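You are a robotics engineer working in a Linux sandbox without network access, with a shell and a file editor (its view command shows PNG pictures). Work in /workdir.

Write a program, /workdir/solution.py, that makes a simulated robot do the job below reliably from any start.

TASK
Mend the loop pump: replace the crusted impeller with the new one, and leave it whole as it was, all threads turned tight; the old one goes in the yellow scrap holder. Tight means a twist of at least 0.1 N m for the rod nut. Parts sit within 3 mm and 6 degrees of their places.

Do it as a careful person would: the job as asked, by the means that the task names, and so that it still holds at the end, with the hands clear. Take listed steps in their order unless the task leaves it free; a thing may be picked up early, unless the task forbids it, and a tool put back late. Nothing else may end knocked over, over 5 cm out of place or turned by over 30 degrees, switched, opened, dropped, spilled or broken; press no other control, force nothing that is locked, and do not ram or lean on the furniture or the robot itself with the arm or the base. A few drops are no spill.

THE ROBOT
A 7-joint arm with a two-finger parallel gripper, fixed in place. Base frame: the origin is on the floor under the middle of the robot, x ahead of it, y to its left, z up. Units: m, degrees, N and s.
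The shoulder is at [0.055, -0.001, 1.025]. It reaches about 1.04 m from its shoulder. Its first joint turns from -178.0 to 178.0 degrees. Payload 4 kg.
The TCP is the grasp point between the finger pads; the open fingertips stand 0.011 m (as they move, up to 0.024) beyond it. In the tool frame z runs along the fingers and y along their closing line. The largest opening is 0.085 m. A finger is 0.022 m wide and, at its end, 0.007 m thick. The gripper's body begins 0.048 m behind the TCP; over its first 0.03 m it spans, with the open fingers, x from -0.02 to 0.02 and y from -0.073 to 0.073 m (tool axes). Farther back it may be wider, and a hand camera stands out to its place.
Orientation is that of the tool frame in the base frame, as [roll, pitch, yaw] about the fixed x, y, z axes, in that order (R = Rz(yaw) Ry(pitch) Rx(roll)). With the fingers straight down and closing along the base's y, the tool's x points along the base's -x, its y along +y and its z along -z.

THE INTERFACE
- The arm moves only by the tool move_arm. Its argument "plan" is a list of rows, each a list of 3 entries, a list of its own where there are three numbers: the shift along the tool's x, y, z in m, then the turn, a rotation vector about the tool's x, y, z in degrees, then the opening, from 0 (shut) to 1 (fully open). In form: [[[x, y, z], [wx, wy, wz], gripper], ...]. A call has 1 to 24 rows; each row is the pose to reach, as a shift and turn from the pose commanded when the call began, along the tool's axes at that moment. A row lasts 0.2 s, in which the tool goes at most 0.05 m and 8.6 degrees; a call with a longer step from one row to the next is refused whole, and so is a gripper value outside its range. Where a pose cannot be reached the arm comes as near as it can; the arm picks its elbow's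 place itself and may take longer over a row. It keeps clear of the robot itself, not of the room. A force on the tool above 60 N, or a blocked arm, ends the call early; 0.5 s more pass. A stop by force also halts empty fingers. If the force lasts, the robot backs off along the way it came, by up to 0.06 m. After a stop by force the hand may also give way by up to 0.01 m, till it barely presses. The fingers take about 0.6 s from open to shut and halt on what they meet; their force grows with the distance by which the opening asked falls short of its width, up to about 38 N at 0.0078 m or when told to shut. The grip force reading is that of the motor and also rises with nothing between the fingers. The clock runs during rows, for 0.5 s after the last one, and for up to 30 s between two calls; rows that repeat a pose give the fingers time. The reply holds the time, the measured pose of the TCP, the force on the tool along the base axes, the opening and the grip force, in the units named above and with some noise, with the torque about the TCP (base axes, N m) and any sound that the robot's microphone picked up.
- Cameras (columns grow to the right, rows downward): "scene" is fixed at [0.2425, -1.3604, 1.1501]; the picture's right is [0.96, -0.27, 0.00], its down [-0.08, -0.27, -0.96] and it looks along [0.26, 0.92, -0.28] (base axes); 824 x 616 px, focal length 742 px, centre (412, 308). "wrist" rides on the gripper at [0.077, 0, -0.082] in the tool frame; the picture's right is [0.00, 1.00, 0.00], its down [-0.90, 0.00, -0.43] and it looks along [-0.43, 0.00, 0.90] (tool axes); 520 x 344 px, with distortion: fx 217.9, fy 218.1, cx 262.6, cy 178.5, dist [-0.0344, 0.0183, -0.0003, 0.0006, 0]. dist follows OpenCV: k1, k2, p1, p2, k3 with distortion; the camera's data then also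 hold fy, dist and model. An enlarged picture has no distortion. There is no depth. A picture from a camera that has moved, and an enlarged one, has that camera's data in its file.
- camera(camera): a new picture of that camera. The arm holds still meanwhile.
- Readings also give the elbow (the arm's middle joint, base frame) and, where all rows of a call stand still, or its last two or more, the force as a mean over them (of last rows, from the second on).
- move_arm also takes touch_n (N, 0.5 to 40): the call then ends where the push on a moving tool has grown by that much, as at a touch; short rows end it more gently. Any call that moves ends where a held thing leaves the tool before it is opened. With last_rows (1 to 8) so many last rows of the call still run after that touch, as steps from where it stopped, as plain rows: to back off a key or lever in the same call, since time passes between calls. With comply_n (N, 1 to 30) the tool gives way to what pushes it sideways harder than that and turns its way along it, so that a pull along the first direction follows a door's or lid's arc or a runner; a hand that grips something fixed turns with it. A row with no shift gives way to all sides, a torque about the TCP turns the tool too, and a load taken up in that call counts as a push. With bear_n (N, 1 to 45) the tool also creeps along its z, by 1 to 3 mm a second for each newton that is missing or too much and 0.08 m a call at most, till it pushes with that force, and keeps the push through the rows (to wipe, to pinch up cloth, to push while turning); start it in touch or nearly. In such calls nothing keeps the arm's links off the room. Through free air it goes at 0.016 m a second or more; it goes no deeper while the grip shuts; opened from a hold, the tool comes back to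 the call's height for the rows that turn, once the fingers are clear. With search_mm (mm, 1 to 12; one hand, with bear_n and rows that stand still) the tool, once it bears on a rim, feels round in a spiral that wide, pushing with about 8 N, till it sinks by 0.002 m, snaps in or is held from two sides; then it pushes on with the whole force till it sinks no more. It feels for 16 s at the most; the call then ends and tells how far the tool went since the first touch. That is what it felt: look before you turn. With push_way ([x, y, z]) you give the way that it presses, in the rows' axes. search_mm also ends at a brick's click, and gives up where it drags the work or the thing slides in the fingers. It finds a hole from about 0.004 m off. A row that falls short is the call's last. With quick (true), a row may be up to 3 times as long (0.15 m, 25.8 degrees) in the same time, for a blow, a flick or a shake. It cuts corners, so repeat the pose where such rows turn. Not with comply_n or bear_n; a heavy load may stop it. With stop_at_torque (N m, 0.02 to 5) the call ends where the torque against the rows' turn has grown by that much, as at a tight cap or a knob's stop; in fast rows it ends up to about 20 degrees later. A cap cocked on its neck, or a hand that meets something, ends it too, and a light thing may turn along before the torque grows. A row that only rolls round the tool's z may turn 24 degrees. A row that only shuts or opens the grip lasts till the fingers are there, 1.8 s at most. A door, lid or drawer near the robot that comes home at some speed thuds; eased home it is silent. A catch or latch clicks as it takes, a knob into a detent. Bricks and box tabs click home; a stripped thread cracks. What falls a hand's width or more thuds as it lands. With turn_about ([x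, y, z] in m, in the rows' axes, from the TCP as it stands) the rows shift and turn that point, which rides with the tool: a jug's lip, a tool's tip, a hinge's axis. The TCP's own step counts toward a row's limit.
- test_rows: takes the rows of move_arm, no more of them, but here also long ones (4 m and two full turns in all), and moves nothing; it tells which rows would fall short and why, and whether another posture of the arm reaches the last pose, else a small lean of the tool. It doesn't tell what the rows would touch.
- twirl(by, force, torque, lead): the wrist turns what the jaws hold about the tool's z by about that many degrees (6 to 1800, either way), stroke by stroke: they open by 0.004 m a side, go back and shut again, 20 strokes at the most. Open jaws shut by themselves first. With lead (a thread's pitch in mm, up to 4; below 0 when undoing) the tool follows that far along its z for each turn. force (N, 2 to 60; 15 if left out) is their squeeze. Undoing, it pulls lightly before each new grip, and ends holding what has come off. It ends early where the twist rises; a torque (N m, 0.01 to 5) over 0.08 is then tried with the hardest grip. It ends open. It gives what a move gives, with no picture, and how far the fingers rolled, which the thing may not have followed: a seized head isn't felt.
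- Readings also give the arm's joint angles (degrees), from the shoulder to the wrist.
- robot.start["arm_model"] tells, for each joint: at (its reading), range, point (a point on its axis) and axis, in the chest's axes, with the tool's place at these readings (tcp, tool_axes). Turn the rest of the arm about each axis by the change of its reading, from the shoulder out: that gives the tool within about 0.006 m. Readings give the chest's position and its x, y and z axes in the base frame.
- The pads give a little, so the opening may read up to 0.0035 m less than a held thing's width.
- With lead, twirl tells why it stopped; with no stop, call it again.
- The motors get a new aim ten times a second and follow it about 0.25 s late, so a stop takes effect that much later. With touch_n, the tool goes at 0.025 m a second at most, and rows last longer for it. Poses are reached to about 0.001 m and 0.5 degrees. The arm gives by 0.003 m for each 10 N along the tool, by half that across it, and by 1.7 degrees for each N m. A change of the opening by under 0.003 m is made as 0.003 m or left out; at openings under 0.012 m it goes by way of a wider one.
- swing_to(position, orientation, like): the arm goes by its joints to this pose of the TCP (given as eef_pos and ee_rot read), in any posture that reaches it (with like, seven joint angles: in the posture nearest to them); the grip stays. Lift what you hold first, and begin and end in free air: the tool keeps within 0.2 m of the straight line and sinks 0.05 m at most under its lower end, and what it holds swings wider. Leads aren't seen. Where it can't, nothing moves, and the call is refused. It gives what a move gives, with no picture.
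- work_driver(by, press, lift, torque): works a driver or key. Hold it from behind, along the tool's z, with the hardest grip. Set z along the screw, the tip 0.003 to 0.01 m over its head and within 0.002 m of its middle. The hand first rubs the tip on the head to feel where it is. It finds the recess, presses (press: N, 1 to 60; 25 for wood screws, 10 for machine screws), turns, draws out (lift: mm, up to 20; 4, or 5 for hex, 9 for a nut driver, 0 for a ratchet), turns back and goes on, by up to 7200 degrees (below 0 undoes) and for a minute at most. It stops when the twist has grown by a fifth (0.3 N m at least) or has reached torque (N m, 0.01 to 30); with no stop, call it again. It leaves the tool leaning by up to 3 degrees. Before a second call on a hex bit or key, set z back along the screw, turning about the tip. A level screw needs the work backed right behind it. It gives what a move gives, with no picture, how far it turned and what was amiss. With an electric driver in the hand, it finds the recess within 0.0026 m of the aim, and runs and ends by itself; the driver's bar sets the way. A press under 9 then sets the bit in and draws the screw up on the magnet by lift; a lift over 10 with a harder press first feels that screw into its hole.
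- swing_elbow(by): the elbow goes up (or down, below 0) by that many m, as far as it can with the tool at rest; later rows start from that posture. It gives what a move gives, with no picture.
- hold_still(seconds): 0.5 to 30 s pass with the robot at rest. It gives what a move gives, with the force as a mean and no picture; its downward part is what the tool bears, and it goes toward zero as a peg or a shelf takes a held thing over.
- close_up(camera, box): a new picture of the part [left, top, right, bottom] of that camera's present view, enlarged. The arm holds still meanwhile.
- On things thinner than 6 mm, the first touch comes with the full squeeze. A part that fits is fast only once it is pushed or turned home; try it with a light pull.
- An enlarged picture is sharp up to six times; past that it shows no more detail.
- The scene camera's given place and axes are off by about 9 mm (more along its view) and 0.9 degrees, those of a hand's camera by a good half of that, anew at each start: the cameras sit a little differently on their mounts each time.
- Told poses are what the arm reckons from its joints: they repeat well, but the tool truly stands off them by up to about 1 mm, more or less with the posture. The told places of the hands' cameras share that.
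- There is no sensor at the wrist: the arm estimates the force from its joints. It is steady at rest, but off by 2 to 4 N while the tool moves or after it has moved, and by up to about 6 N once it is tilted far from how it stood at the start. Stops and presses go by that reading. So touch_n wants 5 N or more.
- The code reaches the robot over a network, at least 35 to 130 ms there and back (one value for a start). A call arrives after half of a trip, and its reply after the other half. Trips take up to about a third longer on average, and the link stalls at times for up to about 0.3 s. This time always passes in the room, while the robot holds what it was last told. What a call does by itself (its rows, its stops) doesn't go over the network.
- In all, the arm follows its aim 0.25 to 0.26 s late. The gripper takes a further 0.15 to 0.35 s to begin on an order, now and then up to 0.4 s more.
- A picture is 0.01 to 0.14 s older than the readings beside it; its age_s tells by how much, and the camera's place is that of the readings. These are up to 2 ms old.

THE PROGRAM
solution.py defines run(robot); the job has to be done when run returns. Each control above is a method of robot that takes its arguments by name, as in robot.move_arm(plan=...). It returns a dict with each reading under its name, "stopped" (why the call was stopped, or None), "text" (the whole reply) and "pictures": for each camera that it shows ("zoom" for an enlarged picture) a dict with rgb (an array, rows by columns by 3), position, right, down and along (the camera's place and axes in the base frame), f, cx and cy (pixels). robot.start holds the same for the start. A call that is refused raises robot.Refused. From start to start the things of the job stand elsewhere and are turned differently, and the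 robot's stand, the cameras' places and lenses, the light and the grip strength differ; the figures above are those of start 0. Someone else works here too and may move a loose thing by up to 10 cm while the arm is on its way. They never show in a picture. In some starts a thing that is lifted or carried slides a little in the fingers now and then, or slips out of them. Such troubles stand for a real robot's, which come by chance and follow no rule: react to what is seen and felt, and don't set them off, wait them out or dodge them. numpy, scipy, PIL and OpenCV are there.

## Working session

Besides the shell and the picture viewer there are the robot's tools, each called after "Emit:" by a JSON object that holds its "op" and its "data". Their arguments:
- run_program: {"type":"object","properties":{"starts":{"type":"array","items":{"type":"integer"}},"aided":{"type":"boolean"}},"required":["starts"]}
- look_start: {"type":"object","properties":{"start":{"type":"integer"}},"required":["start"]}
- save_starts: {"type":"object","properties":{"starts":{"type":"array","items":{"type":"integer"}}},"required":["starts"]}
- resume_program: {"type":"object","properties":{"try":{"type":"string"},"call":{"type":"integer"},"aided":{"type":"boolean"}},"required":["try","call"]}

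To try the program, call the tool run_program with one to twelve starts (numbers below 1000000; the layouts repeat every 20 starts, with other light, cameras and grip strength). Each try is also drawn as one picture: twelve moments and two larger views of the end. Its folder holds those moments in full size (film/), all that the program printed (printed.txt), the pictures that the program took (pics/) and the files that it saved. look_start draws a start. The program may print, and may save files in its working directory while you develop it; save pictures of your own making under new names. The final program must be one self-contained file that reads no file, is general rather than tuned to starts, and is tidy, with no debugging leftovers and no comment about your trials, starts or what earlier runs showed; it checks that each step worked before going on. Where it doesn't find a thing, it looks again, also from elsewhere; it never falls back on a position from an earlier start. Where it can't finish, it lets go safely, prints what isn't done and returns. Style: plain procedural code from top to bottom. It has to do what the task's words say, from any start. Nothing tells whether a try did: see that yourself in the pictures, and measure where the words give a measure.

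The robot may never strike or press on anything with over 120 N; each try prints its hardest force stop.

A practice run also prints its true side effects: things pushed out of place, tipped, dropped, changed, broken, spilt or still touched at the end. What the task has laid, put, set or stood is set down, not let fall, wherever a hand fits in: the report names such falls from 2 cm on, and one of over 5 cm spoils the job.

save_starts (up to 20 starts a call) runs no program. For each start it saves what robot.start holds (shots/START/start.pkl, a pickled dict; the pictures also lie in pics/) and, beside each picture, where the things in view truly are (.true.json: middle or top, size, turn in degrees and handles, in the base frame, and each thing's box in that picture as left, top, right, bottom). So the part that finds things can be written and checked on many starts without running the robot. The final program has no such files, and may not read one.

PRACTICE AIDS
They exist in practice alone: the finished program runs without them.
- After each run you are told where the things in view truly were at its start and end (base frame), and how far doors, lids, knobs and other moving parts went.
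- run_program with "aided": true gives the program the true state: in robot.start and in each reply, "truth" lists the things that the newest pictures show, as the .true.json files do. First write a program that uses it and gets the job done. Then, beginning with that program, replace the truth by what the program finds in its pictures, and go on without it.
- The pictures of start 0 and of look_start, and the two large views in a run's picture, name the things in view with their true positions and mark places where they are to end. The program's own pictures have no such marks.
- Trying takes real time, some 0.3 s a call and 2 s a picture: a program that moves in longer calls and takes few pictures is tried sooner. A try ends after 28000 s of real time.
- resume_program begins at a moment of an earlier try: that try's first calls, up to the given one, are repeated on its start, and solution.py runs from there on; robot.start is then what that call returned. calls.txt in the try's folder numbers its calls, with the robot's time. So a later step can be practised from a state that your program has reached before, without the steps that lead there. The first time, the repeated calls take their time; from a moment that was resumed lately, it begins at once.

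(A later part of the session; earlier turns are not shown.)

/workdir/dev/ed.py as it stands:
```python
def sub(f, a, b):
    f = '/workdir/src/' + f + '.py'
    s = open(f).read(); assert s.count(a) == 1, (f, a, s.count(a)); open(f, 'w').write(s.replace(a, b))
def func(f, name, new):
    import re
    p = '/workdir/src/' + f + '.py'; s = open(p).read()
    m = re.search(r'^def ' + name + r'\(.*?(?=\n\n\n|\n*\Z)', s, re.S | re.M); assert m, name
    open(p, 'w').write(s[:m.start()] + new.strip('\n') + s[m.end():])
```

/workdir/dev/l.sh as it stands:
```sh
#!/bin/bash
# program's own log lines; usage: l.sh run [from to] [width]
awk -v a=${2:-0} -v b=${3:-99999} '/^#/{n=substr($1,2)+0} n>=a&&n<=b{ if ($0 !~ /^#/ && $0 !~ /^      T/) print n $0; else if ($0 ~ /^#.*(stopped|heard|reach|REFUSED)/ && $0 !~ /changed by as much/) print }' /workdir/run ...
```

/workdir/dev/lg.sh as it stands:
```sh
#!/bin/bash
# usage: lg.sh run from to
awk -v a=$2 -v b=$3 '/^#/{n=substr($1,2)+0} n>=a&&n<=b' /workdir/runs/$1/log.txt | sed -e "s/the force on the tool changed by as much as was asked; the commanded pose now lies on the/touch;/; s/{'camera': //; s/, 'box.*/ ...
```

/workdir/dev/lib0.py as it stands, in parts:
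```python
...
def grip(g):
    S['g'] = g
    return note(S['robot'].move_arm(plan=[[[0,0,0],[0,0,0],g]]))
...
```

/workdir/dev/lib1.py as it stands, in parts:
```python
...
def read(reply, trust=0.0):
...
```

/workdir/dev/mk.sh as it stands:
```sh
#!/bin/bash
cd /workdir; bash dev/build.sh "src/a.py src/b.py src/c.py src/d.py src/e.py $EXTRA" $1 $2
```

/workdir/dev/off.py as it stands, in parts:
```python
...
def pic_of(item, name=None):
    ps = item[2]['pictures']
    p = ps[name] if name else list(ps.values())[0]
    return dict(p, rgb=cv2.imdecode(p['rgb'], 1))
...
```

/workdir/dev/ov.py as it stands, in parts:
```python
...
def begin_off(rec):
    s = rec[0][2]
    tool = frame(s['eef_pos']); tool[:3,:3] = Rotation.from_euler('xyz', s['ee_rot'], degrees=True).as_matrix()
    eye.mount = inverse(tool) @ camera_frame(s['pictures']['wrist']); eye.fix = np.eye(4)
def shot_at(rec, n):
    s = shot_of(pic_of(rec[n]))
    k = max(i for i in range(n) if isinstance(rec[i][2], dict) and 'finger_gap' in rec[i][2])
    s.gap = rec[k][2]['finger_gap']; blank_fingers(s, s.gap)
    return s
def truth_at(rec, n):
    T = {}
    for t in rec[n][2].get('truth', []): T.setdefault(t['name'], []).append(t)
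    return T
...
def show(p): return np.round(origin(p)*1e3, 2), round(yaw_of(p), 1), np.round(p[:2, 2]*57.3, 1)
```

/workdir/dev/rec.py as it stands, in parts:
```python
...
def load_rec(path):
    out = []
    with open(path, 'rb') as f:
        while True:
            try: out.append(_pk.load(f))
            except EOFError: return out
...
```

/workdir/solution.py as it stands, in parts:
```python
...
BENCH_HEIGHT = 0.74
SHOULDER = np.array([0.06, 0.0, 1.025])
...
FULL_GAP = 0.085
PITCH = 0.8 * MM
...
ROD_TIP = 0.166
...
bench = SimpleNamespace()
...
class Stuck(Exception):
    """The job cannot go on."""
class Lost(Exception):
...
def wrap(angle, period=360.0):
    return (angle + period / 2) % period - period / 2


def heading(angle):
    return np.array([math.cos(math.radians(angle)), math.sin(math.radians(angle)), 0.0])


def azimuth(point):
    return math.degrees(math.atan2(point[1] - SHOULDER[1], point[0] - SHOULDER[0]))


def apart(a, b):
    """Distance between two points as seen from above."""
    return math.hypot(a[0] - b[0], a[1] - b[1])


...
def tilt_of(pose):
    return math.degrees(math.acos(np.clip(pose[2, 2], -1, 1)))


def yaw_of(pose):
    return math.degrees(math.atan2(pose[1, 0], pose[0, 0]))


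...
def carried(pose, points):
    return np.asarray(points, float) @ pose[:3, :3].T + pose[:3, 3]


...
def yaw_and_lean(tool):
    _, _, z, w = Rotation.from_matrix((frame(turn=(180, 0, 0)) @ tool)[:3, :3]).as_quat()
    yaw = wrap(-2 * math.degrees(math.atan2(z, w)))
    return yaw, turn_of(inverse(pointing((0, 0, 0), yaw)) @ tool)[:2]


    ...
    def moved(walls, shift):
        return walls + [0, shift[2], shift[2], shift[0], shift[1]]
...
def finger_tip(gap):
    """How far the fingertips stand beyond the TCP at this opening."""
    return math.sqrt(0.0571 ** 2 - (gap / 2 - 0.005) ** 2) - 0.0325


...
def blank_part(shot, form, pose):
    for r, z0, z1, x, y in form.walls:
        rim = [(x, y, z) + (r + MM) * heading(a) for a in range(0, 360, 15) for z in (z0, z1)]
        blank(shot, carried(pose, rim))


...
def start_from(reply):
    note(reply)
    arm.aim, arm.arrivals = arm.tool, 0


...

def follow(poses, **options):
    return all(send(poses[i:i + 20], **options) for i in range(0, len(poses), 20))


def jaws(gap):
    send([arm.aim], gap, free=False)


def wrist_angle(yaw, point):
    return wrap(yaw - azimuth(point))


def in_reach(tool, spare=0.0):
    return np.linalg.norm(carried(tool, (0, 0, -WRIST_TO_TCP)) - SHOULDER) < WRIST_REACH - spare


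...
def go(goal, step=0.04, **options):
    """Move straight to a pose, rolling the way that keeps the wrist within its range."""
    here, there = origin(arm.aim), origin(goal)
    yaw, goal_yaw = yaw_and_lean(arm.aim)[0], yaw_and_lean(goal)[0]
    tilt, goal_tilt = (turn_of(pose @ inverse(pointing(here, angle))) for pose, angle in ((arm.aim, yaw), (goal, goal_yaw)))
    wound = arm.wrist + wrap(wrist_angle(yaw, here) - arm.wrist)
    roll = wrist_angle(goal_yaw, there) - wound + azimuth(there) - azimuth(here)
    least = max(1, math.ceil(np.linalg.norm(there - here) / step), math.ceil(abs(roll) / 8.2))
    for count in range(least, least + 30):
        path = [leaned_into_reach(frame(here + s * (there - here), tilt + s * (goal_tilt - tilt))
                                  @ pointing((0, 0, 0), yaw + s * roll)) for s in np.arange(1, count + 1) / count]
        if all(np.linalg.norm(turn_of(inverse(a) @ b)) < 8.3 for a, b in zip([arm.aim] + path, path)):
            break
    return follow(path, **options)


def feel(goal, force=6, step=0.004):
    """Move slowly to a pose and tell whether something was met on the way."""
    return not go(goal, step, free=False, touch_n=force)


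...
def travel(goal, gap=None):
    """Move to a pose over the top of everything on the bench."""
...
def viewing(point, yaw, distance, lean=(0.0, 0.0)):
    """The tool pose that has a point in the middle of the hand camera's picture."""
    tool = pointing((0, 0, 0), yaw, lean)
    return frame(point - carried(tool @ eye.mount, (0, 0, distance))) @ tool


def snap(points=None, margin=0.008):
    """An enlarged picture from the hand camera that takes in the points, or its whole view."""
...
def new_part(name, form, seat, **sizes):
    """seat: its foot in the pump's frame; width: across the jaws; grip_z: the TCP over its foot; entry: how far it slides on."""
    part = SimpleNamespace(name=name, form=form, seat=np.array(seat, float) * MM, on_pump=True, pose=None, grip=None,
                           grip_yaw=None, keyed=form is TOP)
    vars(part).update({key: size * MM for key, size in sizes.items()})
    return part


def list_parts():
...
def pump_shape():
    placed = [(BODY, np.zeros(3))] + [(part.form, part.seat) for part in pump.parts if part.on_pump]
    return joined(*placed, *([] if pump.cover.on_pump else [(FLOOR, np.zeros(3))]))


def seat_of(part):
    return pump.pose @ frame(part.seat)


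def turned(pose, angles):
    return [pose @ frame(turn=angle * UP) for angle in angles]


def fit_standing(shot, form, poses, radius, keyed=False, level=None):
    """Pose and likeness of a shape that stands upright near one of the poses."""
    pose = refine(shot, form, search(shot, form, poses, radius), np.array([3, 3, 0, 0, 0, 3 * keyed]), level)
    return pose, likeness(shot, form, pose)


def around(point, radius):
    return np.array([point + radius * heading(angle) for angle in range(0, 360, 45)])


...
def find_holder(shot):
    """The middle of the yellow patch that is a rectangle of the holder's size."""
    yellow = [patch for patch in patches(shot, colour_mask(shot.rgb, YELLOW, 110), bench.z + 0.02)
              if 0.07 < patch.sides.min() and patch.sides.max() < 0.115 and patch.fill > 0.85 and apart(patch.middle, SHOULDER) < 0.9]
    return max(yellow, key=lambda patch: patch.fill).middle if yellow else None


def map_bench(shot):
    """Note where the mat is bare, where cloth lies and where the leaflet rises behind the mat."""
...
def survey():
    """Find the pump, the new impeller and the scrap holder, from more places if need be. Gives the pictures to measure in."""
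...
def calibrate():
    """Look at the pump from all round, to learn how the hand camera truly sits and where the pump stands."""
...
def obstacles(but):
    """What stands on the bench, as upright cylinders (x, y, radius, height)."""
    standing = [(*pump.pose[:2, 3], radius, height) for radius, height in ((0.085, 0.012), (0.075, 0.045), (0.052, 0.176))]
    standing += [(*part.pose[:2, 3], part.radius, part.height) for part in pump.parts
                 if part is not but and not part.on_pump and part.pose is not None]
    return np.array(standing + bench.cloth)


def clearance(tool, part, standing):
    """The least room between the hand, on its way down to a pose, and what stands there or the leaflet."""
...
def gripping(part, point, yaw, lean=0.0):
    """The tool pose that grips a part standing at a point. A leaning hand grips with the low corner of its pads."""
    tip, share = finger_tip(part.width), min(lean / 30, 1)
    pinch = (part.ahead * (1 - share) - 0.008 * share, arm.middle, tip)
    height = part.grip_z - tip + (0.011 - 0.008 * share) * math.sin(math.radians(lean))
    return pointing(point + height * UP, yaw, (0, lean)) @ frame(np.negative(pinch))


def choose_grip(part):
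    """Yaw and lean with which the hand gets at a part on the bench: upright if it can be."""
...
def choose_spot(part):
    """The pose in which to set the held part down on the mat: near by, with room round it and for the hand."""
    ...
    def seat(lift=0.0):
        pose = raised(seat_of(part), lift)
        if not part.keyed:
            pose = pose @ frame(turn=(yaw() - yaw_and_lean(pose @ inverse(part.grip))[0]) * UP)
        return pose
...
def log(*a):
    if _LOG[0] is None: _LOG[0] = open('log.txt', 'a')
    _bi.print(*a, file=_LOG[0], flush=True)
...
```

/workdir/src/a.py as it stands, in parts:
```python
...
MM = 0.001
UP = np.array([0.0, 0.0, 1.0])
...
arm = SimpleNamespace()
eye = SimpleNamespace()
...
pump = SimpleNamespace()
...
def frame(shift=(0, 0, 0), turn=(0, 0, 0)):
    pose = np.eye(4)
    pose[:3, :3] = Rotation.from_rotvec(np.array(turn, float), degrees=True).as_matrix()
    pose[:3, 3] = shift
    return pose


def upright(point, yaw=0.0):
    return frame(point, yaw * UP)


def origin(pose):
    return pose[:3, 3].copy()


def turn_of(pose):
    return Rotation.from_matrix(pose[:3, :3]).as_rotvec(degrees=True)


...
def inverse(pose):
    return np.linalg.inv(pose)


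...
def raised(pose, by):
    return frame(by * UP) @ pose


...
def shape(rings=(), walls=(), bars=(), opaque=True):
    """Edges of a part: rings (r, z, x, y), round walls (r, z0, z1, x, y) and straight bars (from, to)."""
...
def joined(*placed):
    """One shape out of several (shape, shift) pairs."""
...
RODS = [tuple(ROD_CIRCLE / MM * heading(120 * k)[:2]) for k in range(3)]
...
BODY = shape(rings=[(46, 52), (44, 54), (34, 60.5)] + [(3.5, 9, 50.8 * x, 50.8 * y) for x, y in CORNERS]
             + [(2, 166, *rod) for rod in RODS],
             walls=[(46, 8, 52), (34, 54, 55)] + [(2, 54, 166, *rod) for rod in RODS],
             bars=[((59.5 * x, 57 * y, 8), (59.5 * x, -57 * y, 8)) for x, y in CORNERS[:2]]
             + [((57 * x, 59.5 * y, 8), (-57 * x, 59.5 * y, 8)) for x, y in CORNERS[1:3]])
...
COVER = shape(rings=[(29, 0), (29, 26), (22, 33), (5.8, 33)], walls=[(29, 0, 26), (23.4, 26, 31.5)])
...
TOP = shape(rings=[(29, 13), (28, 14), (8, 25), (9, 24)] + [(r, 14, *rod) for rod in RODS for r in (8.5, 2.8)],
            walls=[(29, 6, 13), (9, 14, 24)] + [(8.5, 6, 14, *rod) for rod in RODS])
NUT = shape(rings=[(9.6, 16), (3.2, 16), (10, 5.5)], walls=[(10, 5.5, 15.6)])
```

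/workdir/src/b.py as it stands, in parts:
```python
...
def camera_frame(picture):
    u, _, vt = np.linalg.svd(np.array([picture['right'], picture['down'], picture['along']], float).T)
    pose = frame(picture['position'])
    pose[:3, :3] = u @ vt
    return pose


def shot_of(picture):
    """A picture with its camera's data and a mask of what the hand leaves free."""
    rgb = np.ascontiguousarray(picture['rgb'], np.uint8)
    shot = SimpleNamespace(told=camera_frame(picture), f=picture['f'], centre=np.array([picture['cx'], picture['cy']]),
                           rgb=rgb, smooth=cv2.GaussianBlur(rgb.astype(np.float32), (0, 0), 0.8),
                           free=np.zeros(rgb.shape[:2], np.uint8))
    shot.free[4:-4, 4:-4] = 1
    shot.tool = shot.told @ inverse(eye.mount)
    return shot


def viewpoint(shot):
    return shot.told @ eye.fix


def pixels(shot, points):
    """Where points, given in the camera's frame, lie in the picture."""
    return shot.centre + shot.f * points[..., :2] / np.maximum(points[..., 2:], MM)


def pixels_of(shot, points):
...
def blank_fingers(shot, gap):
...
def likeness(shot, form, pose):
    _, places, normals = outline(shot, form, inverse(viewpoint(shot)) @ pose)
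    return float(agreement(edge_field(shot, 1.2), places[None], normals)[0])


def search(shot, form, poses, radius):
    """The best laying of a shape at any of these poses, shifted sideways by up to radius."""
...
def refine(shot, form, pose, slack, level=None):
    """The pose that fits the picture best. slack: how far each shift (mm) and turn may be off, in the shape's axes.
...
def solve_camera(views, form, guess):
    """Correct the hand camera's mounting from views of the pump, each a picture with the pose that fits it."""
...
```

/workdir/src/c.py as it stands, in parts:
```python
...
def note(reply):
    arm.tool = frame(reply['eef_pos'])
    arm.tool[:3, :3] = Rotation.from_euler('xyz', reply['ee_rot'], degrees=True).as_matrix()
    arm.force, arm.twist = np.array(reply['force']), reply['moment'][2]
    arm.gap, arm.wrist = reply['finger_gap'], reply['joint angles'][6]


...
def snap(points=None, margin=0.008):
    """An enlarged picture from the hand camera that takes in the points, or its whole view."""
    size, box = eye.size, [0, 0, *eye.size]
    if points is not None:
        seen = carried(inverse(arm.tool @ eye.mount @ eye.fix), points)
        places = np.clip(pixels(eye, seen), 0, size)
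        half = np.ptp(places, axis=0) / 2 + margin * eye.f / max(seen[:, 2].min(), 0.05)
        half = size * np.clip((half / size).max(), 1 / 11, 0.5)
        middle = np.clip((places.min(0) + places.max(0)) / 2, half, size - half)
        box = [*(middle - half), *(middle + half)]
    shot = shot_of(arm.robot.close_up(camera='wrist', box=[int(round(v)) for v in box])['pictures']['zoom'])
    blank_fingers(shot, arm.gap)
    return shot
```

```bash
cd /workdir; bash dev/l.sh 012_start9 185 999 330 | sed "s/'//g; s/rod n, //g"; grep -A3 twirl runs/012_start9/log.txt | head -2 | cut -c1-500
```

```text
#185 move_ t391.5 0.5527 -0.4268 0.9263 | 180.0 0.0 159.6 F 0.1 -0.8 -0.3 Mz -0.01 g 0.0188 28.4 j7 -147.9 {stop_at_torque: 0.25} [stopped in row 20: the torque grew by the amount asked; the commanded pose is now the measured one]
185 stroke 6 False -0.01
185--- after
189 nut [551.64 -428.16 899.61] 0.84 rise 0.0 seen -0.22 moved [-0.52 -0.66]
193 step 0 13.8 0.3 [(loop , -59.0), (-41.0), (-59.0), (-59.0)]
195 step 1 7.8 0.29 [(loop , -59.0), (-42.0), (-59.0), (-59.0)]
197 step 2 1.8 0.17 [(loop , -59.0), (-42.0), (-59.0), (-59.0)]
199 step 3 -4.7 0.11 [(loop , -59.0), (-42.0), (-59.0), (-59.0)]
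201 step 4 -10.7 0.06 [(loop , -59.0), (-42.0), (-59.0), (-59.0)]
203 step 5 -16.7 -0.09 [(loop , -59.0), (-42.0), (-59.0), (-59.0)]
205 step 6 -22.2 0.22 [(loop , -60.0), (-43.0), (-60.0), (-60.0)]
207 step 7 -28.0 0.35 [(loop , -60.0), (-47.0), (-60.0), (-60.0)]
209 step 8 -33.9 0.38 [(loop , -60.0), (-52.0), (-60.0), (-60.0)]
211 step 9 -40.1 0.35 [(loop , -60.0), (-52.0), (-60.0), (-60.0)]
213 step 10 -46.2 0.24 [(loop , -60.0), (-53.0), (-60.0), (-60.0)]
215 step 11 -52.2 0.2 [(loop , -60.0), (-53.0), (-60.0), (-60.0)]
217 step 12 -58.4 0.17 [(loop , -60.0), (-53.0), (-60.0), (-60.0)]
219 step 13 -64.6 0.16 [(loop , -60.0), (-53.0), (-60.0), (-60.0)]
221 back 0 -49.8 -0.03 [(loop , -60.0), (-53.0), (-60.0), (-60.0)]
223 back 1 -34.8 0.05 [(loop , -60.0), (-53.0), (-60.0), (-60.0)]
225 back 2 -20.4 -0.3 [(loop , -60.0), (-45.0), (-60.0), (-60.0)]
#226 twirl t433.4 0.5536 -0.4274 0.9261 | 179.9 0.1 -22.8 F 0.5 1.0 0.9 Mz -0.06 g 0.0288 0.2 j7 18.5 {by: 200, torque: 0.2, lead: 0.8, force: 20} [fingers rolled: 2.0, strokes: 2, stopped: the twist at the wrist rose to the torque asked for]
227 twirled [(loop , -60.0), (-46.0), (-60.0), (-60.0)]
231 pump ([518.62, -449.14, 740.61]), 29.8, 0.0) 0.76
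237 roll 150 [0.72 0.24] [-0.1 -1.7 0.1] | [0.36 0.17] [-0.1 -1.8 0.4] | [0.36 0.16] [-0.1 -1.8 0.4] |
243 roll 75 [-0.08 0.35] [-1.8 -2.2 0.3] | [-0. 0.39] [-1.8 -2.4 0.2] | [0.01 0.41] [-1.8 -2.4 0.3] |
249 roll 0 [0.36 0.45] [-2.8 -0.9 0.2] | [0.3 0.35] [-2.9 -0.9 0.2] | [0.3 0.36] [-2.8 -0.9 0.2] |
255 roll -75 [-0.02 0.48] [-0.9 0.8 -0.1] | [-0.01 0.52] [-1. 0.7 0. ] | [0.01 0.5 ] [-1. 0.7 0. ] |
261 roll -150 [-0.32 1.16] [-0.1 0.1 -0.2] | [0.14 0.56] [0. -0.2 0.3] | [0.14 0.57] [0. -0.2 0.3] |
267 roll -75 [0.07 0.6 ] [-1.4 0.5 -0.6] | [-0.07 0.48] [-1.3 0.8 -0.5] | [-0.06 0.4 ] [-1.3 0.7 -0.5] |
273 roll 0 [0.56 0.31] [-2.3 -0.6 0.5] | [0.23 0.53] [-2.5 -0.6 0.6] | [0.22 0.53] [-2.5 -0.6 0.5] |
279 roll 75 [0.29 0.66] [-2.5 -2.1 0.1] | [0.07 0.57] [-2.4 -2.1 0.1] | [0.07 0.58] [-2.3 -2.1 0.1] |
285 roll 150 [0.45 0.22] [-0.8 -2. -0. ] | [0.46 0.36] [-0.6 -1.8 0.3] | [0.46 0.38] [-0.6 -1.8 0.2] |
285cpu 10.0659
#226 twirl t433.4 0.5536 -0.4274 0.9261 | 179.9 0.1 -22.8 F 0.5 1.0 0.9 Mz -0.06 g 0.0288 0.2 j7 18.5 {'by': 200, 'torque': 0.2, 'lead': 0.8, 'force': 20} ['fingers rolled: 2.0', 'strokes: 2', 'stopped: the twist at the wrist rose to the torque asked for']
#227 close_up {'camera': 'wrist', 'box': [160, 130, 360, 262]}
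```

```bash
cd /workdir/dev; cat > t6.py <<'E'
from ov import *
np.set_printoptions(suppress=True)
for run in ('012_start9', '011_start7', '011_start14'):
    rec = load_rec(run); begin_off(rec); print(rec[0][2]['eef_pos'], rec[0][2]['ee_rot'])
    k = 0
    for n in range(len(rec) - 1, 0, -1):
        if rec[n][0] == 'close_up' and 'eef_pos' in rec[n-1][2]:
            r = rec[n-1][2]; tool = frame(r['eef_pos']); tool[:3,:3] = Rotation.from_euler('xyz', r['ee_rot'], degrees=True).as_matrix()
            d = inverse(tool) @ shot_of(pic_of(rec[n])).tool; k += 1
            if k % 6 == 0 and k < 30: print(run, n, rec[n-1][0], (origin(d)*1e3).round(2), turn_of(d).round(2))
print(rec[n+1][2]['pictures']['zoom'].keys(), rec[n+1][2]['pictures']['zoom']['right'], rec[n+1][2]['pictures']['zoom']['position'])
E
python3 t6.py; cd ..; bash dev/lg.sh 012_start9 226 246 110 | grep -v close
```

```text
[0.1369, -0.4105, 1.1207] [179.9, -0.1, -180.0]
012_start9 275 move_arm [-2.86  0.85 -0.27] [ 0.04 -0.1   0.05]
012_start9 263 move_arm [0.17 1.56 0.  ] [-0.06 -0.07  0.09]
012_start9 251 move_arm [ 0.2   1.61 -0.1 ] [-0.06 -0.05 -0.03]
012_start9 239 move_arm [-2.93  0.46 -0.21] [ 0.04 -0.13 -0.03]
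[0.3756, -0.0321, 1.1315] [-179.8, 0.1, -179.9]
011_start7 145 move_arm [ 1.33 -0.05  0.21] [0.08 0.03 0.01]
011_start7 94 move_arm [0.01 0.04 0.35] [0.04 0.09 0.01]
011_start7 48 move_arm [0.14 0.19 0.55] [ 0.04 -0.02  0.08]
011_start7 23 move_arm [-1.47 -0.98  0.36] [-0.01  0.08 -0.04]
[0.0612, -0.3716, 1.1594] [-180.0, 0.0, -179.9]
011_start14 87 move_arm [ 0.18 -0.13 -0.18] [-0.03 -0.11  0.  ]
011_start14 54 move_arm [-1.44 -1.8  -0.4 ] [ 0.05 -0.02  0.05]
011_start14 22 move_arm [ 0.38 -0.09 -0.09] [-0.02 -0.08 -0.01]
011_start14 10 move_arm [ 1.03 -1.07 -0.15] [0.03 0.01 0.04]
dict_keys(['position', 'right', 'down', 'along', 'f', 'cx', 'cy', 'age_s', 'rgb']) [-0.0039 -1.      0.0007] [ 0.3779 -0.4311  1.2397]
#226 twirl t433.4 0.5536 -0.4274 0.9261 | 179.9 0.1 -22.8 F 0.5 1.0 0.9 Mz -0.06 g 0.0288 0.2 j7 18.5 {'by': 2
      T rod nut [0.555, -0.428, 0.907] yaw -46.0 tilt 0 [0.899, 0.915]
  twirled [('loop ', -60.0), ('rod n', -46.0), ('rod n', -60.0), ('rod n', -60.0)]
#228 t435.1 0.5534 -0.4273 0.9262 | 179.9 0.1 -22.8 F 0.5 0.9 0.7 Mz -0.06 g 0.0853 0.1 j7 18.5  
#229 t436.1 0.5531 -0.427 0.9762 | 179.9 0.0 -22.9 F -0.2 -0.2 0.4 Mz -0.07 g 0.0853 0.0 j7 18.5  
#230 t437.2 0.5175 -0.4503 0.9663 | -179.7 -0.1 -29.4 F -0.5 -0.1 1.6 Mz -0.07 g 0.0853 0.2 j7 16.1  
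  pump (array([ 518.62, -449.14,  740.61]), 29.8, 0.0) 0.76
#232 t441.5 0.523 -0.4618 0.9633 | -179.7 0.2 105.8 F 0.9 1.1 -0.7 Mz -0.01 g 0.0853 0.1 j7 144.4  
#234 hold_ t442.7 0.5233 -0.4619 0.964 | -179.7 0.2 105.6 F 0.5 0.8 -0.1 Mz 0.03 g 0.0853 0.1 j7 144.2 {'secon
#236 hold_ t444.5 0.5233 -0.4619 0.964 | -179.7 0.2 105.6 F 0.5 0.9 -0.1 Mz 0.04 g 0.0853 0.1 j7 144.2 {'secon
  roll 150 [0.72 0.24] [-0.1 -1.7  0.1] | [0.36 0.17] [-0.1 -1.8  0.4] | [0.36 0.16] [-0.1 -1.8  0.4] |
#238 t447.2 0.5078 -0.4571 0.9641 | -179.9 0.0 30.2 F -1.1 -0.9 0.3 Mz 0.0 g 0.0853 0.1 j7 73.3  
#240 hold_ t448.5 0.5078 -0.4573 0.964 | -179.9 0.0 30.4 F -1.1 -0.9 0.3 Mz 0.0 g 0.0853 0.0 j7 73.5 {'seconds
#242 hold_ t450.3 0.5077 -0.4573 0.964 | -179.9 0.0 30.4 F -1.1 -1.0 0.2 Mz 0.0 g 0.0853 0.1 j7 73.5 {'seconds
  roll 75 [-0.08  0.35] [-1.8 -2.2  0.3] | [-0.    0.39] [-1.8 -2.4  0.2] | [0.01 0.41] [-1.8 -2.4  0.3] |
#244 t453.0 0.508 -0.4406 0.9642 | 179.9 0.2 -44.4 F -1.5 0.1 0.0 Mz 0.05 g 0.0853 0.1 j7 2.8  
#246 hold_ t454.3 0.508 -0.4406 0.9642 | 179.9 0.2 -44.4 F -1.6 0.0 0.0 Mz 0.05 g 0.0853 0.1 j7 2.7 {'seconds'
```

```bash
cd /workdir/dev; python3 - <<'E'
from ed import *
func('b', 'shot_of', '''
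def shot_of(picture):
    """A picture with its camera's data and a mask of what is free to be looked at."""
    rgb = np.ascontiguousarray(picture['rgb'], np.uint8)
    shot = SimpleNamespace(told=camera_frame(picture), f=picture['f'], centre=np.array([picture['cx'], picture['cy']]),
                           rgb=rgb, smooth=cv2.GaussianBlur(rgb.astype(np.float32), (0, 0), 0.8),
                           free=np.zeros(rgb.shape[:2], np.uint8))
    shot.free[4:-4, 4:-4] = 1
    return shot


def hand_shot(picture):
    """A picture from the hand camera, placed by the tool's own reading so that seeing and moving agree."""
    shot = shot_of(picture)
    shot.tool = shot.told @ inverse(eye.mount)
    shot.tool[:3, 3] = origin(arm.tool)
    shot.told = shot.tool @ eye.mount
    blank_fingers(shot, arm.gap)
    return shot
''')
sub('c', '''    shot = shot_of(arm.robot.close_up(camera='wrist', box=[int(round(v)) for v in box])['pictures']['zoom'])
    blank_fingers(shot, arm.gap)
    return shot
''', '''    return hand_shot(arm.robot.close_up(camera='wrist', box=[int(round(v)) for v in box])['pictures']['zoom'])
''')
sub('c', '''    size, box = eye.size, [0, 0, *eye.size]
''', '''    if not arm.settled:
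        note(arm.robot.hold_still(seconds=0.5))
        arm.settled = True
    size, box = eye.size, [0, 0, *eye.size]
''')
sub('c', '''    arm.gap, arm.wrist = reply['finger_gap'], reply['joint angles'][6]
''', '''    arm.gap, arm.wrist, arm.settled = reply['finger_gap'], reply['joint angles'][6], False
''')
s = open('ov.py').read()
s = s[:s.index('def shot_at')] + '''def shot_at(rec, n):
    k = max(i for i in range(n) if isinstance(rec[i][2], dict) and 'finger_gap' in rec[i][2]); r = rec[k][2]
    arm.tool = frame(r['eef_pos']); arm.gap = r['finger_gap']
    return hand_shot(pic_of(rec[n]))
''' + s[s.index('def truth_at'):]
open('ov.py', 'w').write(s)
E
cat > t7.py <<'E'
from ov import *
np.set_printoptions(suppress=True)
NUTS = [(NUT, np.array([*r, 159])*MM) for r in RODS]
FULL = joined((BODY, np.zeros(3)), (TOP, 0.145*UP), (COVER, 0.055*UP), *NUTS)
for run, ns, hand in [('011_start7', range(9, 24, 2), 113), ('011_start9', None, 110), ('011_start14', None, 125)]:
    rec = load_rec(run); begin_off(rec)
    ns = [i for i in range(6, 26) if rec[i][0] == 'close_up' and rec[i-1][0] == 'move_arm'][:8]
    T = truth_at(rec, ns[0]); true = upright([*T['pump cover'][0]['centre'][:2], 0.74], T['loop pump'][0]['yaw'] + 90); views = []
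    for n in ns:
        s = shot_at(rec, n)
        views.append((s, refine(s, FULL, search(s, FULL, [raised(true, d*MM) for d in range(-12, 13, 4)], 0.015), np.array([5, 5, 5, 1, 1, 2.]), 0.16)))
    solve_camera(views, FULL, true)
    hand = [i for i in range(hand - 3, hand + 6) if rec[i][0] == 'close_up'][0]
    s = shot_at(rec, hand); p = upright(origin(s.tool) - 0.027*UP)
    p = refine(s, NUT, search(s, NUT, [p], 0.006), np.array([3, 3, 0, 0, 0, 0]))
    print(run, 'fix', show(eye.fix)[0], 'pump-true', show(inverse(true) @ pump.pose)[0], 'in hand', (origin(inverse(s.tool) @ p)*1e3).round(2), round(likeness(s, NUT, p), 2))
E
python3 t7.py
```

```text
011_start7 fix [-5.46  3.62  6.7 ] pump-true [ 0.07 -1.56 -0.8 ] in hand [ 1.21 -0.1  27.01] 0.48
011_start9 fix [3.2  1.2  0.53] pump-true [-0.83  0.66 -0.24] in hand [-0.68  0.03 27.  ] 0.77
011_start14 fix [-1.23 -5.82  8.52] pump-true [0.34 0.93 0.65] in hand [-0.33  0.09 27.  ] 0.73
```

```bash
cd /workdir/dev; python3 - <<'E'
from ed import *
func('c', 'send', '''
def send(rows, gap=None, free=True, **options):
    """Run rows (shift, turn) from the commanded pose and tell whether the tool got to the last one.

    The commanded pose is not told: arm.aim follows it, helped by each arrival in free air.
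    """
    arm.opening = arm.opening if gap is None else gap
    reply = arm.robot.move_arm(plan=[[[float(v) for v in shift], [float(v) for v in turn], arm.opening / FULL_GAP]
                                     for shift, turn in rows], **options)
    note(reply)
    arm.aim = arm.aim @ frame(*rows[-1])
    miss = inverse(arm.aim) @ arm.tool
    arrived = not reply['stopped'] and np.linalg.norm(origin(miss)) < 0.008
    if not arrived:
        start_from(reply)
    elif free:
        arm.arrivals += 1
        trust = max(1 / arm.arrivals, 0.1)
        arm.aim = arm.aim @ frame(trust * origin(miss), trust * turn_of(miss))
    if arm.held and ('left the tool' in str(reply['stopped']) or arm.gap < 0.5 * arm.held.width):
        raise Lost
    return arrived
''')
func('c', 'follow', '''
def follow(poses, **options):
    for first in range(0, len(poses), 20):
        rows = [inverse(arm.aim) @ pose for pose in poses[first:first + 20]]
        if not send([(origin(row), turn_of(row)) for row in rows], **options):
            return False
    return True
''')
func('c', 'jaws', '''
def jaws(gap):
    follow([arm.aim], gap=gap, free=False)


def nudge(up):
    follow([raised(arm.aim, up)], free=False)
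''')
func('c', 'spin', '''
def roll(by, **options):
    """Turn the hand about its own axis, anticlockwise as seen from above."""
    count = math.ceil(abs(by) / 13.4)
    return send([((0, 0, 0), -by * s * UP) for s in np.arange(1, count + 1) / count], **options)
''')
sub('c', '''    wound = arm.wrist + wrap(wrist_angle(yaw, here) - arm.wrist)
    roll = wrist_angle(goal_yaw, there) - wound + azimuth(there) - azimuth(here)
    least = max(1, math.ceil(np.linalg.norm(there - here) / step), math.ceil(abs(roll) / 8.2))
''', '''    turn = wrap(goal_yaw - yaw)
    if abs(turn) > 10 or apart(here, there) > 0.06:
        turn = wrist_angle(goal_yaw, there) - winding() + azimuth(there) - azimuth(here)
    least = max(1, math.ceil(np.linalg.norm(there - here) / step), math.ceil(abs(turn) / 8.2))
''')
sub('c', 'yaw + s * roll))', 'yaw + s * turn))')
sub('c', '''def in_reach(''', '''def winding():
    """How far the hand is turned from pointing away from the robot, counted the way that the wrist is wound."""
    return arm.wrist + wrap(wrist_angle(yaw_and_lean(arm.aim)[0], origin(arm.aim)) - arm.wrist)


def in_reach(''')
sub('d', "- 0.008 * share, arm.middle, tip)", "- 0.008 * share, 0, tip)")
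sub('d', "grip_yaw=None, keyed", "grip_yaw=None, strokes=0, keyed")
E
cat > ../src/e.py <<'E'

# ---------------------------------------------------------------------------------------------- looking before each step

def look_at_pump(post, level, gap=None):
    """Measure the pump from the pose post(), which depends on where the pump stands; follow it if it has been moved."""
    for _ in range(4):
        travel(post(), gap)
        shot = snap(np.concatenate([around(carried(pump.pose, z * UP), 0.05) for z in (0.05, ROD_TIP)]))
        if arm.held:
            blank_part(shot, arm.held.form, shot.tool @ arm.held.grip)
        pose, score = fit_standing(shot, pump_shape(), turned(pump.pose, (-6, -3, 0, 3, 6)), 0.014, True, level)
        log('  pump', show(pose), round(score, 2))
        if score > 0.5:
            moved, pump.pose = apart(origin(pose), origin(pump.pose)), pose
            if moved < 0.008:
                return
        else:
            seek_pump()
    raise Stuck('the pump was not found again')


def seek_pump():
    middle = carried(pump.pose, 0.1 * UP)
    travel(viewing(middle, azimuth(middle), 0.36, (0, 15)))
    shot = snap(around(middle, 0.17))
    pose, score = fit_standing(shot, pump_shape(), turned(pump.pose, range(-45, 46, 5)), 0.12, True)
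    log('  seek pump', show(pose), round(score, 2))
    if score > 0.45:
        pump.pose = pose


def look_at_part(part):
    """Measure a part on the bench from over it, following it if it has been moved. Gives the yaw and lean to grip it with."""
    for _ in range(5):
        way = choose_grip(part)
        post = raised(gripping(part, origin(part.pose), *way), 0.02) @ frame((0, 0, -0.035))
        if apart(origin(post), origin(arm.aim)) < 0.025 and abs(wrap(way[0] - yaw_and_lean(arm.aim)[0])) < 10:
            go(post, gap=part.opening + 0.012)
        else:
            travel(post, part.opening + 0.012)
        shot = snap(carried(part.pose, part.form.points), 0.02)
        pose, score = fit_standing(shot, part.form, turned(part.pose, (-8, -4, 0, 4, 8) if part.keyed else (0,)), 0.02, part.keyed)
        log('  part', part.name, way, show(pose), round(score, 2))
        if score > 0.55:
            moved, part.pose = apart(origin(pose), origin(part.pose)), pose
            if moved < 0.012:
                return way
        else:
            seek_part(part)
    raise Stuck(f'the {part.name} was not found')


def seek_part(part):
    middle = origin(part.pose)
    travel(viewing(middle, azimuth(middle), 0.33, (0, 25)), FULL_GAP)
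    shot = snap(around(middle, 0.15))
    for other in pump.parts:
        if other is not part and not other.on_pump and other.pose is not None:
            blank_part(shot, other.form, other.pose)
    blank_part(shot, pump_shape(), pump.pose)
    pose, score = fit_standing(shot, part.form, turned(part.pose, range(-60, 60, 5) if part.keyed else (0,)), 0.13, part.keyed)
    log('  seek part', show(pose), round(score, 2))
    if score > 0.4:
        part.pose = pose


def look_in_hand():
    """Measure how the held part sits in the fingers; it may have slid or swung between the pads."""
    part = arm.held
    shot = snap(carried(arm.tool @ part.grip, part.form.points), 0.01)
    firm, loose = np.array([3, 3, 0, 0, 0, 3 * part.keyed]), np.array([3, 3, 2, 2, 2, 3 * part.keyed])
    pose = refine(shot, part.form, search(shot, part.form, turned(shot.tool @ part.grip, (-3, 0, 3) if part.keyed else (0,)), 0.004), firm)
    other = refine(shot, part.form, pose, loose)
    score = likeness(shot, part.form, pose)
    if score < 0.7:
        pinch = frame((0, 0, finger_tip(part.width) - 0.006))
        slid = [shot.tool @ pinch @ frame((0, 0, dz * MM), (0, swing, 0)) @ inverse(pinch) @ part.grip
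                for dz in range(-4, 15, 3) for swing in range(-24, 25, 6)]
        other = max(other, refine(shot, part.form, search(shot, part.form, slid, 0.008), loose),
                    key=lambda laying: likeness(shot, part.form, laying))
    log('  in hand', part.name, 'was', (origin(part.grip)*1e3).round(2), 'firm', (origin(inverse(shot.tool) @ pose)*1e3).round(2), round(score, 2), 'loose', (origin(inverse(shot.tool) @ other)*1e3).round(2), (shot.tool[:3, :3].T @ (other[:3, 2] - pose[:3, 2])*57.3).round(1)[:2], round(likeness(shot, part.form, other), 2))
    if likeness(shot, part.form, other) > score + 0.05:
        pose = other
        log('  SLID')
    part.grip = inverse(shot.tool) @ pose


# ---------------------------------------------------------------------------------------------- taking and setting down

def reach_down(tool):
    """Lower the open fingers round a part; they must meet nothing on the way."""
    if feel(tool) and np.linalg.norm(origin(arm.tool) - origin(tool)) > 0.002:
        log('  met something', (arm.tool[2, 3] - tool[2, 3])*1e3)
        raise Lost


def grasp(part, pose):
    """Shut the jaws on a part that stands in this pose."""
    jaws(0.0)
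    if not -0.004 < arm.gap - part.width < 0.003:
        raise Lost
    part.grip = inverse(arm.tool) @ pose
    part.grip[1, 3] = 0
    arm.held = part


def let_go():
    opening, arm.held = arm.held.opening, None
    jaws(opening)


def between_rods():
    """The tool's yaw that puts the camera between two rods and winds the wrist least."""
    return min((yaw_of(pump.pose) + 60 + 120 * k for k in range(3)), key=lambda yaw: abs(wrist_angle(yaw, origin(pump.pose))))


def over_pump(part, yaw):
    """The pose over a seated part in which the fingers clear the pump."""
    tool = gripping(part, origin(seat_of(part)), yaw)
    return raised(tool, bench.z + 0.225 - tool[2, 3])


def take_off_pump(part):
    look_at_pump(lambda: over_pump(part, between_rods()), part.seat[2] + part.height, FULL_GAP)
    tool = gripping(part, origin(seat_of(part)), between_rods())
    go(raised(tool, bench.z + 0.2 - tool[2, 3]), gap=part.opening)
    reach_down(tool)
    grasp(part, seat_of(part))
    part.on_pump = False
    if feel(raised(arm.aim, part.entry + 0.003), 10):
        log('  lift met something')
    go(raised(arm.aim, bench.z + ROD_TIP + 0.012 - (arm.aim @ part.grip)[2, 3]), 0.015)
    look_in_hand()


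def take_off_bench(part):
    """Take a part upright and well centred; one that can only be had with a leaning hand is brought nearer first."""
    for _ in range(4):
        yaw, lean = look_at_part(part)
        tool = gripping(part, origin(part.pose), yaw, lean)
        go(raised(tool, part.height + 0.026 - part.grip_z + 0.008 * (lean > 0)), gap=part.opening)
        reach_down(tool)
        grasp(part, part.pose)
        go(raised(arm.aim, 0.015), 0.01)
        look_in_hand()
        if sits_square(part):
            return
        park()
        if part.staging:
            return
    raise Stuck(f'the {part.name} cannot be gripped upright')


def sits_square(part):
    """Whether the held part sits in the fingers as it should for fitting."""
    return tilt_of(frame(turn=(180, 0, 0)) @ part.grip) < 3 and abs(part.grip[0, 3] - part.ahead) < 0.0015 \
        and abs(part.grip[2, 3] - part.grip_z) < 0.003


def set_down(pose):
    """Lower the held part until it stands in this pose, and let go."""
    part = arm.held
    travel(raised(pose, 0.025) @ inverse(part.grip))
    look_in_hand()
    go(raised(pose, 0.006) @ inverse(part.grip), 0.012)
    touched = feel(raised(pose, -0.008) @ inverse(part.grip), 5, 0.002)
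    log('  down', touched, ((arm.tool @ part.grip)[2, 3] - pose[2, 3])*1e3)
    part.pose, part.grip_yaw = pose, yaw_and_lean(arm.aim)[0]
    let_go()
    go(raised(arm.aim, part.height + 0.04 - part.grip_z), 0.015)


def park():
    set_down(choose_spot(arm.held))


def scrap():
    """Set the held part down in the middle of the scrap holder."""
    part, standing = arm.held, obstacles(arm.held)
    poses = [pose for pose in turned(upright(bench.holder), range(0, 360, 15))
             if abs(wrist_angle(yaw_and_lean(pose @ inverse(part.grip))[0], bench.holder)) < 150]
    set_down(max(poses, key=lambda pose: clearance(raised(pose, 0.06) @ inverse(part.grip), part, standing)))


# ---------------------------------------------------------------------------------------------- fitting parts

def insert(part, yaw, rest=0.0):
    """Slide the held part on until it stands rest over its seat. yaw() is the tool's yaw, where the part leaves that free."""
    def holding(height, aside=(0, 0, 0)):
        pose = frame(aside) @ raised(seat_of(part), height)
        if not part.keyed:
            pose = pose @ frame(turn=(yaw() - yaw_and_lean(pose @ inverse(part.grip))[0]) * UP)
        return pose @ inverse(part.grip)
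    over_rods = ROD_TIP - part.seat[2]
    for attempt in range(5):
        look_at_pump(lambda: holding(over_rods + 0.028), min(part.seat[2] + part.entry, ROD_TIP))
        look_in_hand()
        aside = 0.001 * heading(120 * attempt) * (attempt > 1)
        go(holding(over_rods + 0.006, aside), 0.01)
        if over_rods > 0.03:
            if feel(holding(part.entry + 0.004, aside)):
                log('  met something', show(arm.tool @ part.grip))
        error = inverse(seat_of(part)) @ arm.tool @ part.grip
        log('    off', (origin(error)*1e3).round(2), round(yaw_of(error), 1))
        touched = feel(holding(rest - 0.006, aside), 5, 0.002)
        height = (arm.tool @ part.grip)[2, 3] - seat_of(part)[2, 3]
        log('  inserted', part.name, touched, round(height*1e3, 2), arm.force, (origin(inverse(seat_of(part)) @ arm.tool @ part.grip)*1e3).round(2)[:2])
        if height < rest + 0.001:
            return
        go(raised(arm.aim, max(part.entry + 0.004 - height, 0.002)), 0.003, free=False)
    raise Stuck(f'the {part.name} does not go onto its seat')


def install(part):
    take_off_bench(part)
    insert(part, between_rods)
    part.on_pump = True
    let_go()
    go(raised(arm.aim, bench.z + 0.21 - arm.aim[2, 3]), 0.015)


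# ---------------------------------------------------------------------------------------------- the nuts

STROKE = 320
THREAD = 0.005
LEAD = PITCH * STROKE / 360


def come_round_nut(nut, wound, rise):
    """Bring the open jaws round a nut that stands rise over its seat."""
    def yaw():
        return azimuth(origin(seat_of(nut))) + wound
    look_at_pump(lambda: over_pump(nut, yaw()), ROD_TIP, 0.06)
    nut.pose = raised(seat_of(nut), rise)
    tool = gripping(nut, origin(nut.pose), yaw())
    go(raised(tool, 0.018), gap=nut.opening)
    reach_down(tool)


def grip_nut(nut, wound, rise):
    """With the open jaws round a nut: wind the wrist, centre on the nut, which shifts with the pump, and shut."""
    if abs(wound - winding()) > 5:
        roll(wound - winding())
    guess = upright((*nut.pose[:2, 3], seat_of(nut)[2, 3] + rise))
    shot = snap(carried(guess, NUT.points))
    pose, score = fit_standing(shot, NUT, [guess], 0.005)
    loose = refine(shot, NUT, pose, np.array([3, 3, 2, 0, 0, 0]))
    log('  nut', show(pose)[0], round(score, 2), 'rise', round(rise*1e3, 2), 'seen', round((loose[2, 3] - seat_of(nut)[2, 3])*1e3, 2), 'moved', ((origin(pose) - origin(guess))*1e3).round(2)[:2])
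    if score < 0.5:
        raise Lost
    nut.pose = pose
    go(gripping(nut, origin(pose), yaw_of(arm.aim)))
    grasp(nut, pose)


def comes_away():
    """Pull lightly on the held nut and tell whether it follows; if not, ease off again."""
    before = arm.tool[2, 3]
    nudge(0.0025)
    log('  pull', round((arm.tool[2, 3] - before)*1e3, 2))
    if arm.tool[2, 3] - before > 0.0013:
        return True
    nudge(-0.0025)
    return False


def undo(nut):
    """Unscrew a nut and lift it off its rod."""
    come_round_nut(nut, -STROKE / 2, min(nut.strokes * LEAD, THREAD))
    while nut.strokes < 14:
        grip_nut(nut, -STROKE / 2, min(nut.strokes * LEAD, THREAD))
        roll(STROKE, free=False)
        nut.strokes += 1
        if nut.strokes * LEAD > 0.8 * THREAD and comes_away():
            nut.on_pump = False
            nut.grip = inverse(arm.tool) @ upright(origin(arm.tool) - nut.grip_z * UP)
            go(raised(arm.aim, 0.015), 0.005)
            return
        let_go()
    raise Stuck('a rod nut does not come off')


def start_thread(nut):
    """Set a nut on its rod and turn it until a light pull shows that it has caught."""
    take_off_bench(nut)
    for _ in range(4):
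        insert(nut, lambda: azimuth(origin(seat_of(nut))) + STROKE / 2, THREAD)
        nut.pose, nut.on_pump = seat_of(nut), True
        nudge(-0.0008)
        roll(-STROKE, free=False)
        let_go()
        grip_nut(nut, STROKE / 2, THREAD - 1.5 * LEAD)
        nudge(-0.0008)
        roll(-STROKE, free=False)
        if not comes_away():
            let_go()
            return
        nut.on_pump = False
        go(raised(arm.aim, 0.015), 0.005)
    raise Stuck('a rod nut does not catch its thread')


def run_down(nut):
    """Screw a nut that has caught down its rod, as far as it was unscrewed."""
    for stroke in range(2, round(THREAD / LEAD)):
        grip_nut(nut, STROKE / 2, max(THREAD - (stroke + 0.5) * LEAD, 0))
        free = roll(-STROKE, free=False, stop_at_torque=0.4)
        log('  stroke', stroke, free, arm.twist)
        let_go()


def tighten(nut):
    """With the open jaws round a nut: turn it until the twist has been reached twice running."""
    for _ in range(5):
        grip_nut(nut, 70, 0.0)
        arm.held = None
        reply = arm.robot.twirl(by=270, torque=0.2, lead=PITCH / MM, force=30)
        start_from(reply)
        jaws(nut.opening)
        log('  twirl', reply['stopped'], reply.get('fingers rolled'))
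        if 'torque asked' in str(reply['stopped']) and abs(reply['fingers rolled']) < 30:
            go(raised(arm.aim, 0.02), 0.01)
            return
    raise Stuck('a rod nut does not come tight')


def do_up(nut):
    start_thread(nut)
    run_down(nut)
    tighten(nut)


# ---------------------------------------------------------------------------------------------- the job

def prepare(robot):
    arm.robot, arm.opening, arm.held = robot, FULL_GAP, None
    start_from(robot.start)
    picture = robot.start['pictures']['wrist']
    eye.mount, eye.fix = inverse(arm.tool) @ camera_frame(picture), np.eye(4)
    eye.f, eye.centre, eye.size = picture['f'], np.array([picture['cx'], picture['cy']]), np.array(picture['rgb'].shape[1::-1])
    bench.z = BENCH_HEIGHT
    list_parts()


def shift_pump(goal):
    """Lift the assembled pump a little by its knob and set it down in another pose."""
    top = pump.top
    look_at_pump(lambda: over_pump(top, between_rods()), ROD_TIP, FULL_GAP)
    tool = gripping(top, origin(seat_of(top)), between_rods())
    go(raised(tool, 0.015), gap=top.opening)
    reach_down(tool)
    grasp(top, seat_of(top))
    go(raised(arm.aim, 0.008), 0.002, free=False)
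    go(goal @ inverse(pump.pose) @ arm.aim, 0.004, free=False)
    go(raised(arm.aim, -0.008), 0.002, free=False)
    let_go()
    pump.pose = goal
    go(raised(arm.aim, 0.02), 0.01)


def persist(step, part):
    """Do a step with a part, and again from the start if the part is missed or gets away."""
    for _ in range(6):
        try:
            return step(part)
        except Lost:
            dropped, arm.held = arm.held, None
            log('  LOST', part.name, dropped is not None)
            jaws(part.opening)
            if dropped and not part.on_pump:
                part.pose = upright((*(arm.tool @ part.grip)[:2, 3], bench.z), yaw_of(arm.tool @ part.grip))
            go(raised(arm.aim, max(0.03, (bench.z + 0.21 - arm.aim[2, 3]) * part.on_pump)), 0.015)
    raise Stuck(f'the {part.name} keeps getting away')


def bring_near(part):
    part.staging = True
    take_off_bench(part)
    part.staging = False
    if arm.held:
        park()


def remove(part):
    if not part.on_pump:
        take_off_bench(part)
    elif part.form is NUT:
        undo(part)
    else:
        take_off_pump(part)
    if part is pump.old:
        scrap()
    else:
        park()


def run(robot):
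    prepare(robot)
    for part in pump.parts:
        part.staging = False
    overview, holder_view = survey()
    calibrate()
    map_bench(overview)
    bench.holder = find_holder(holder_view) - 0.016 * UP
    log('  holder', bench.holder.round(4))
    pump.new.pose[2, 3] = bench.z + 0.004
    persist(bring_near, pump.new)
    home = pump.pose
    too_far = max(apart(origin(seat_of(nut)), SHOULDER) for nut in pump.nuts) - 0.672
    if too_far > 0:
        shift_pump(frame(-too_far * heading(azimuth(origin(home)))) @ home)
    for part in (*pump.nuts, pump.top, pump.tube, pump.cover, pump.old):
        log('STEP remove', part.name)
        persist(remove, part)
    for part in (pump.new, pump.cover, pump.tube, pump.top):
        log('STEP install', part.name)
        persist(install, part)
    for nut in pump.nuts[::-1]:
        log('STEP do up')
        persist(do_up, nut)
    if too_far > 0:
        shift_pump(home)
    look_at_pump(lambda: over_pump(pump.top, between_rods()), ROD_TIP, FULL_GAP)
E
cd /workdir; python3 - <<'E'
import sys; sys.path.insert(0,'dev')
from off import *
rec = load_rec('012_start9'); print({k: v for k, v in rec[226][2].items() if k not in ('text', 'truth')})
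E
bash dev/mk.sh; python3 -m pyflakes solution.py 2>/dev/null | head
```

```text
{'stopped': 'the twist at the wrist rose to the torque asked for', 'clock': 433.4, 'eef_pos': [0.5536, -0.4274, 0.9261], 'ee_rot': [179.9, 0.1, -22.8], 'force': [0.5, 1.0, 0.9], 'mean force': [0.52, 1.02, 0.74], 'moment': [-0.27, 0.13, -0.06], 'finger_gap': 0.0288, 'grasp_force': 0.2, 'joint angles': [-40.6, 54.1, 1.0, 42.5, -0.7, 83.6, 18.5], 'elbow': [0.315, -0.226, 1.272], 'chest position': [0.0001, 0.0001, 1.025], 'chest axes': [[1.0, 0.0, 0.0], [0.0, 1.0, 0.0], [0.0, 0.0, 1.0]], 'fingers rolled': 2.0, 'strokes': 2, 'pictures': {}}
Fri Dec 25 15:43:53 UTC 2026
```

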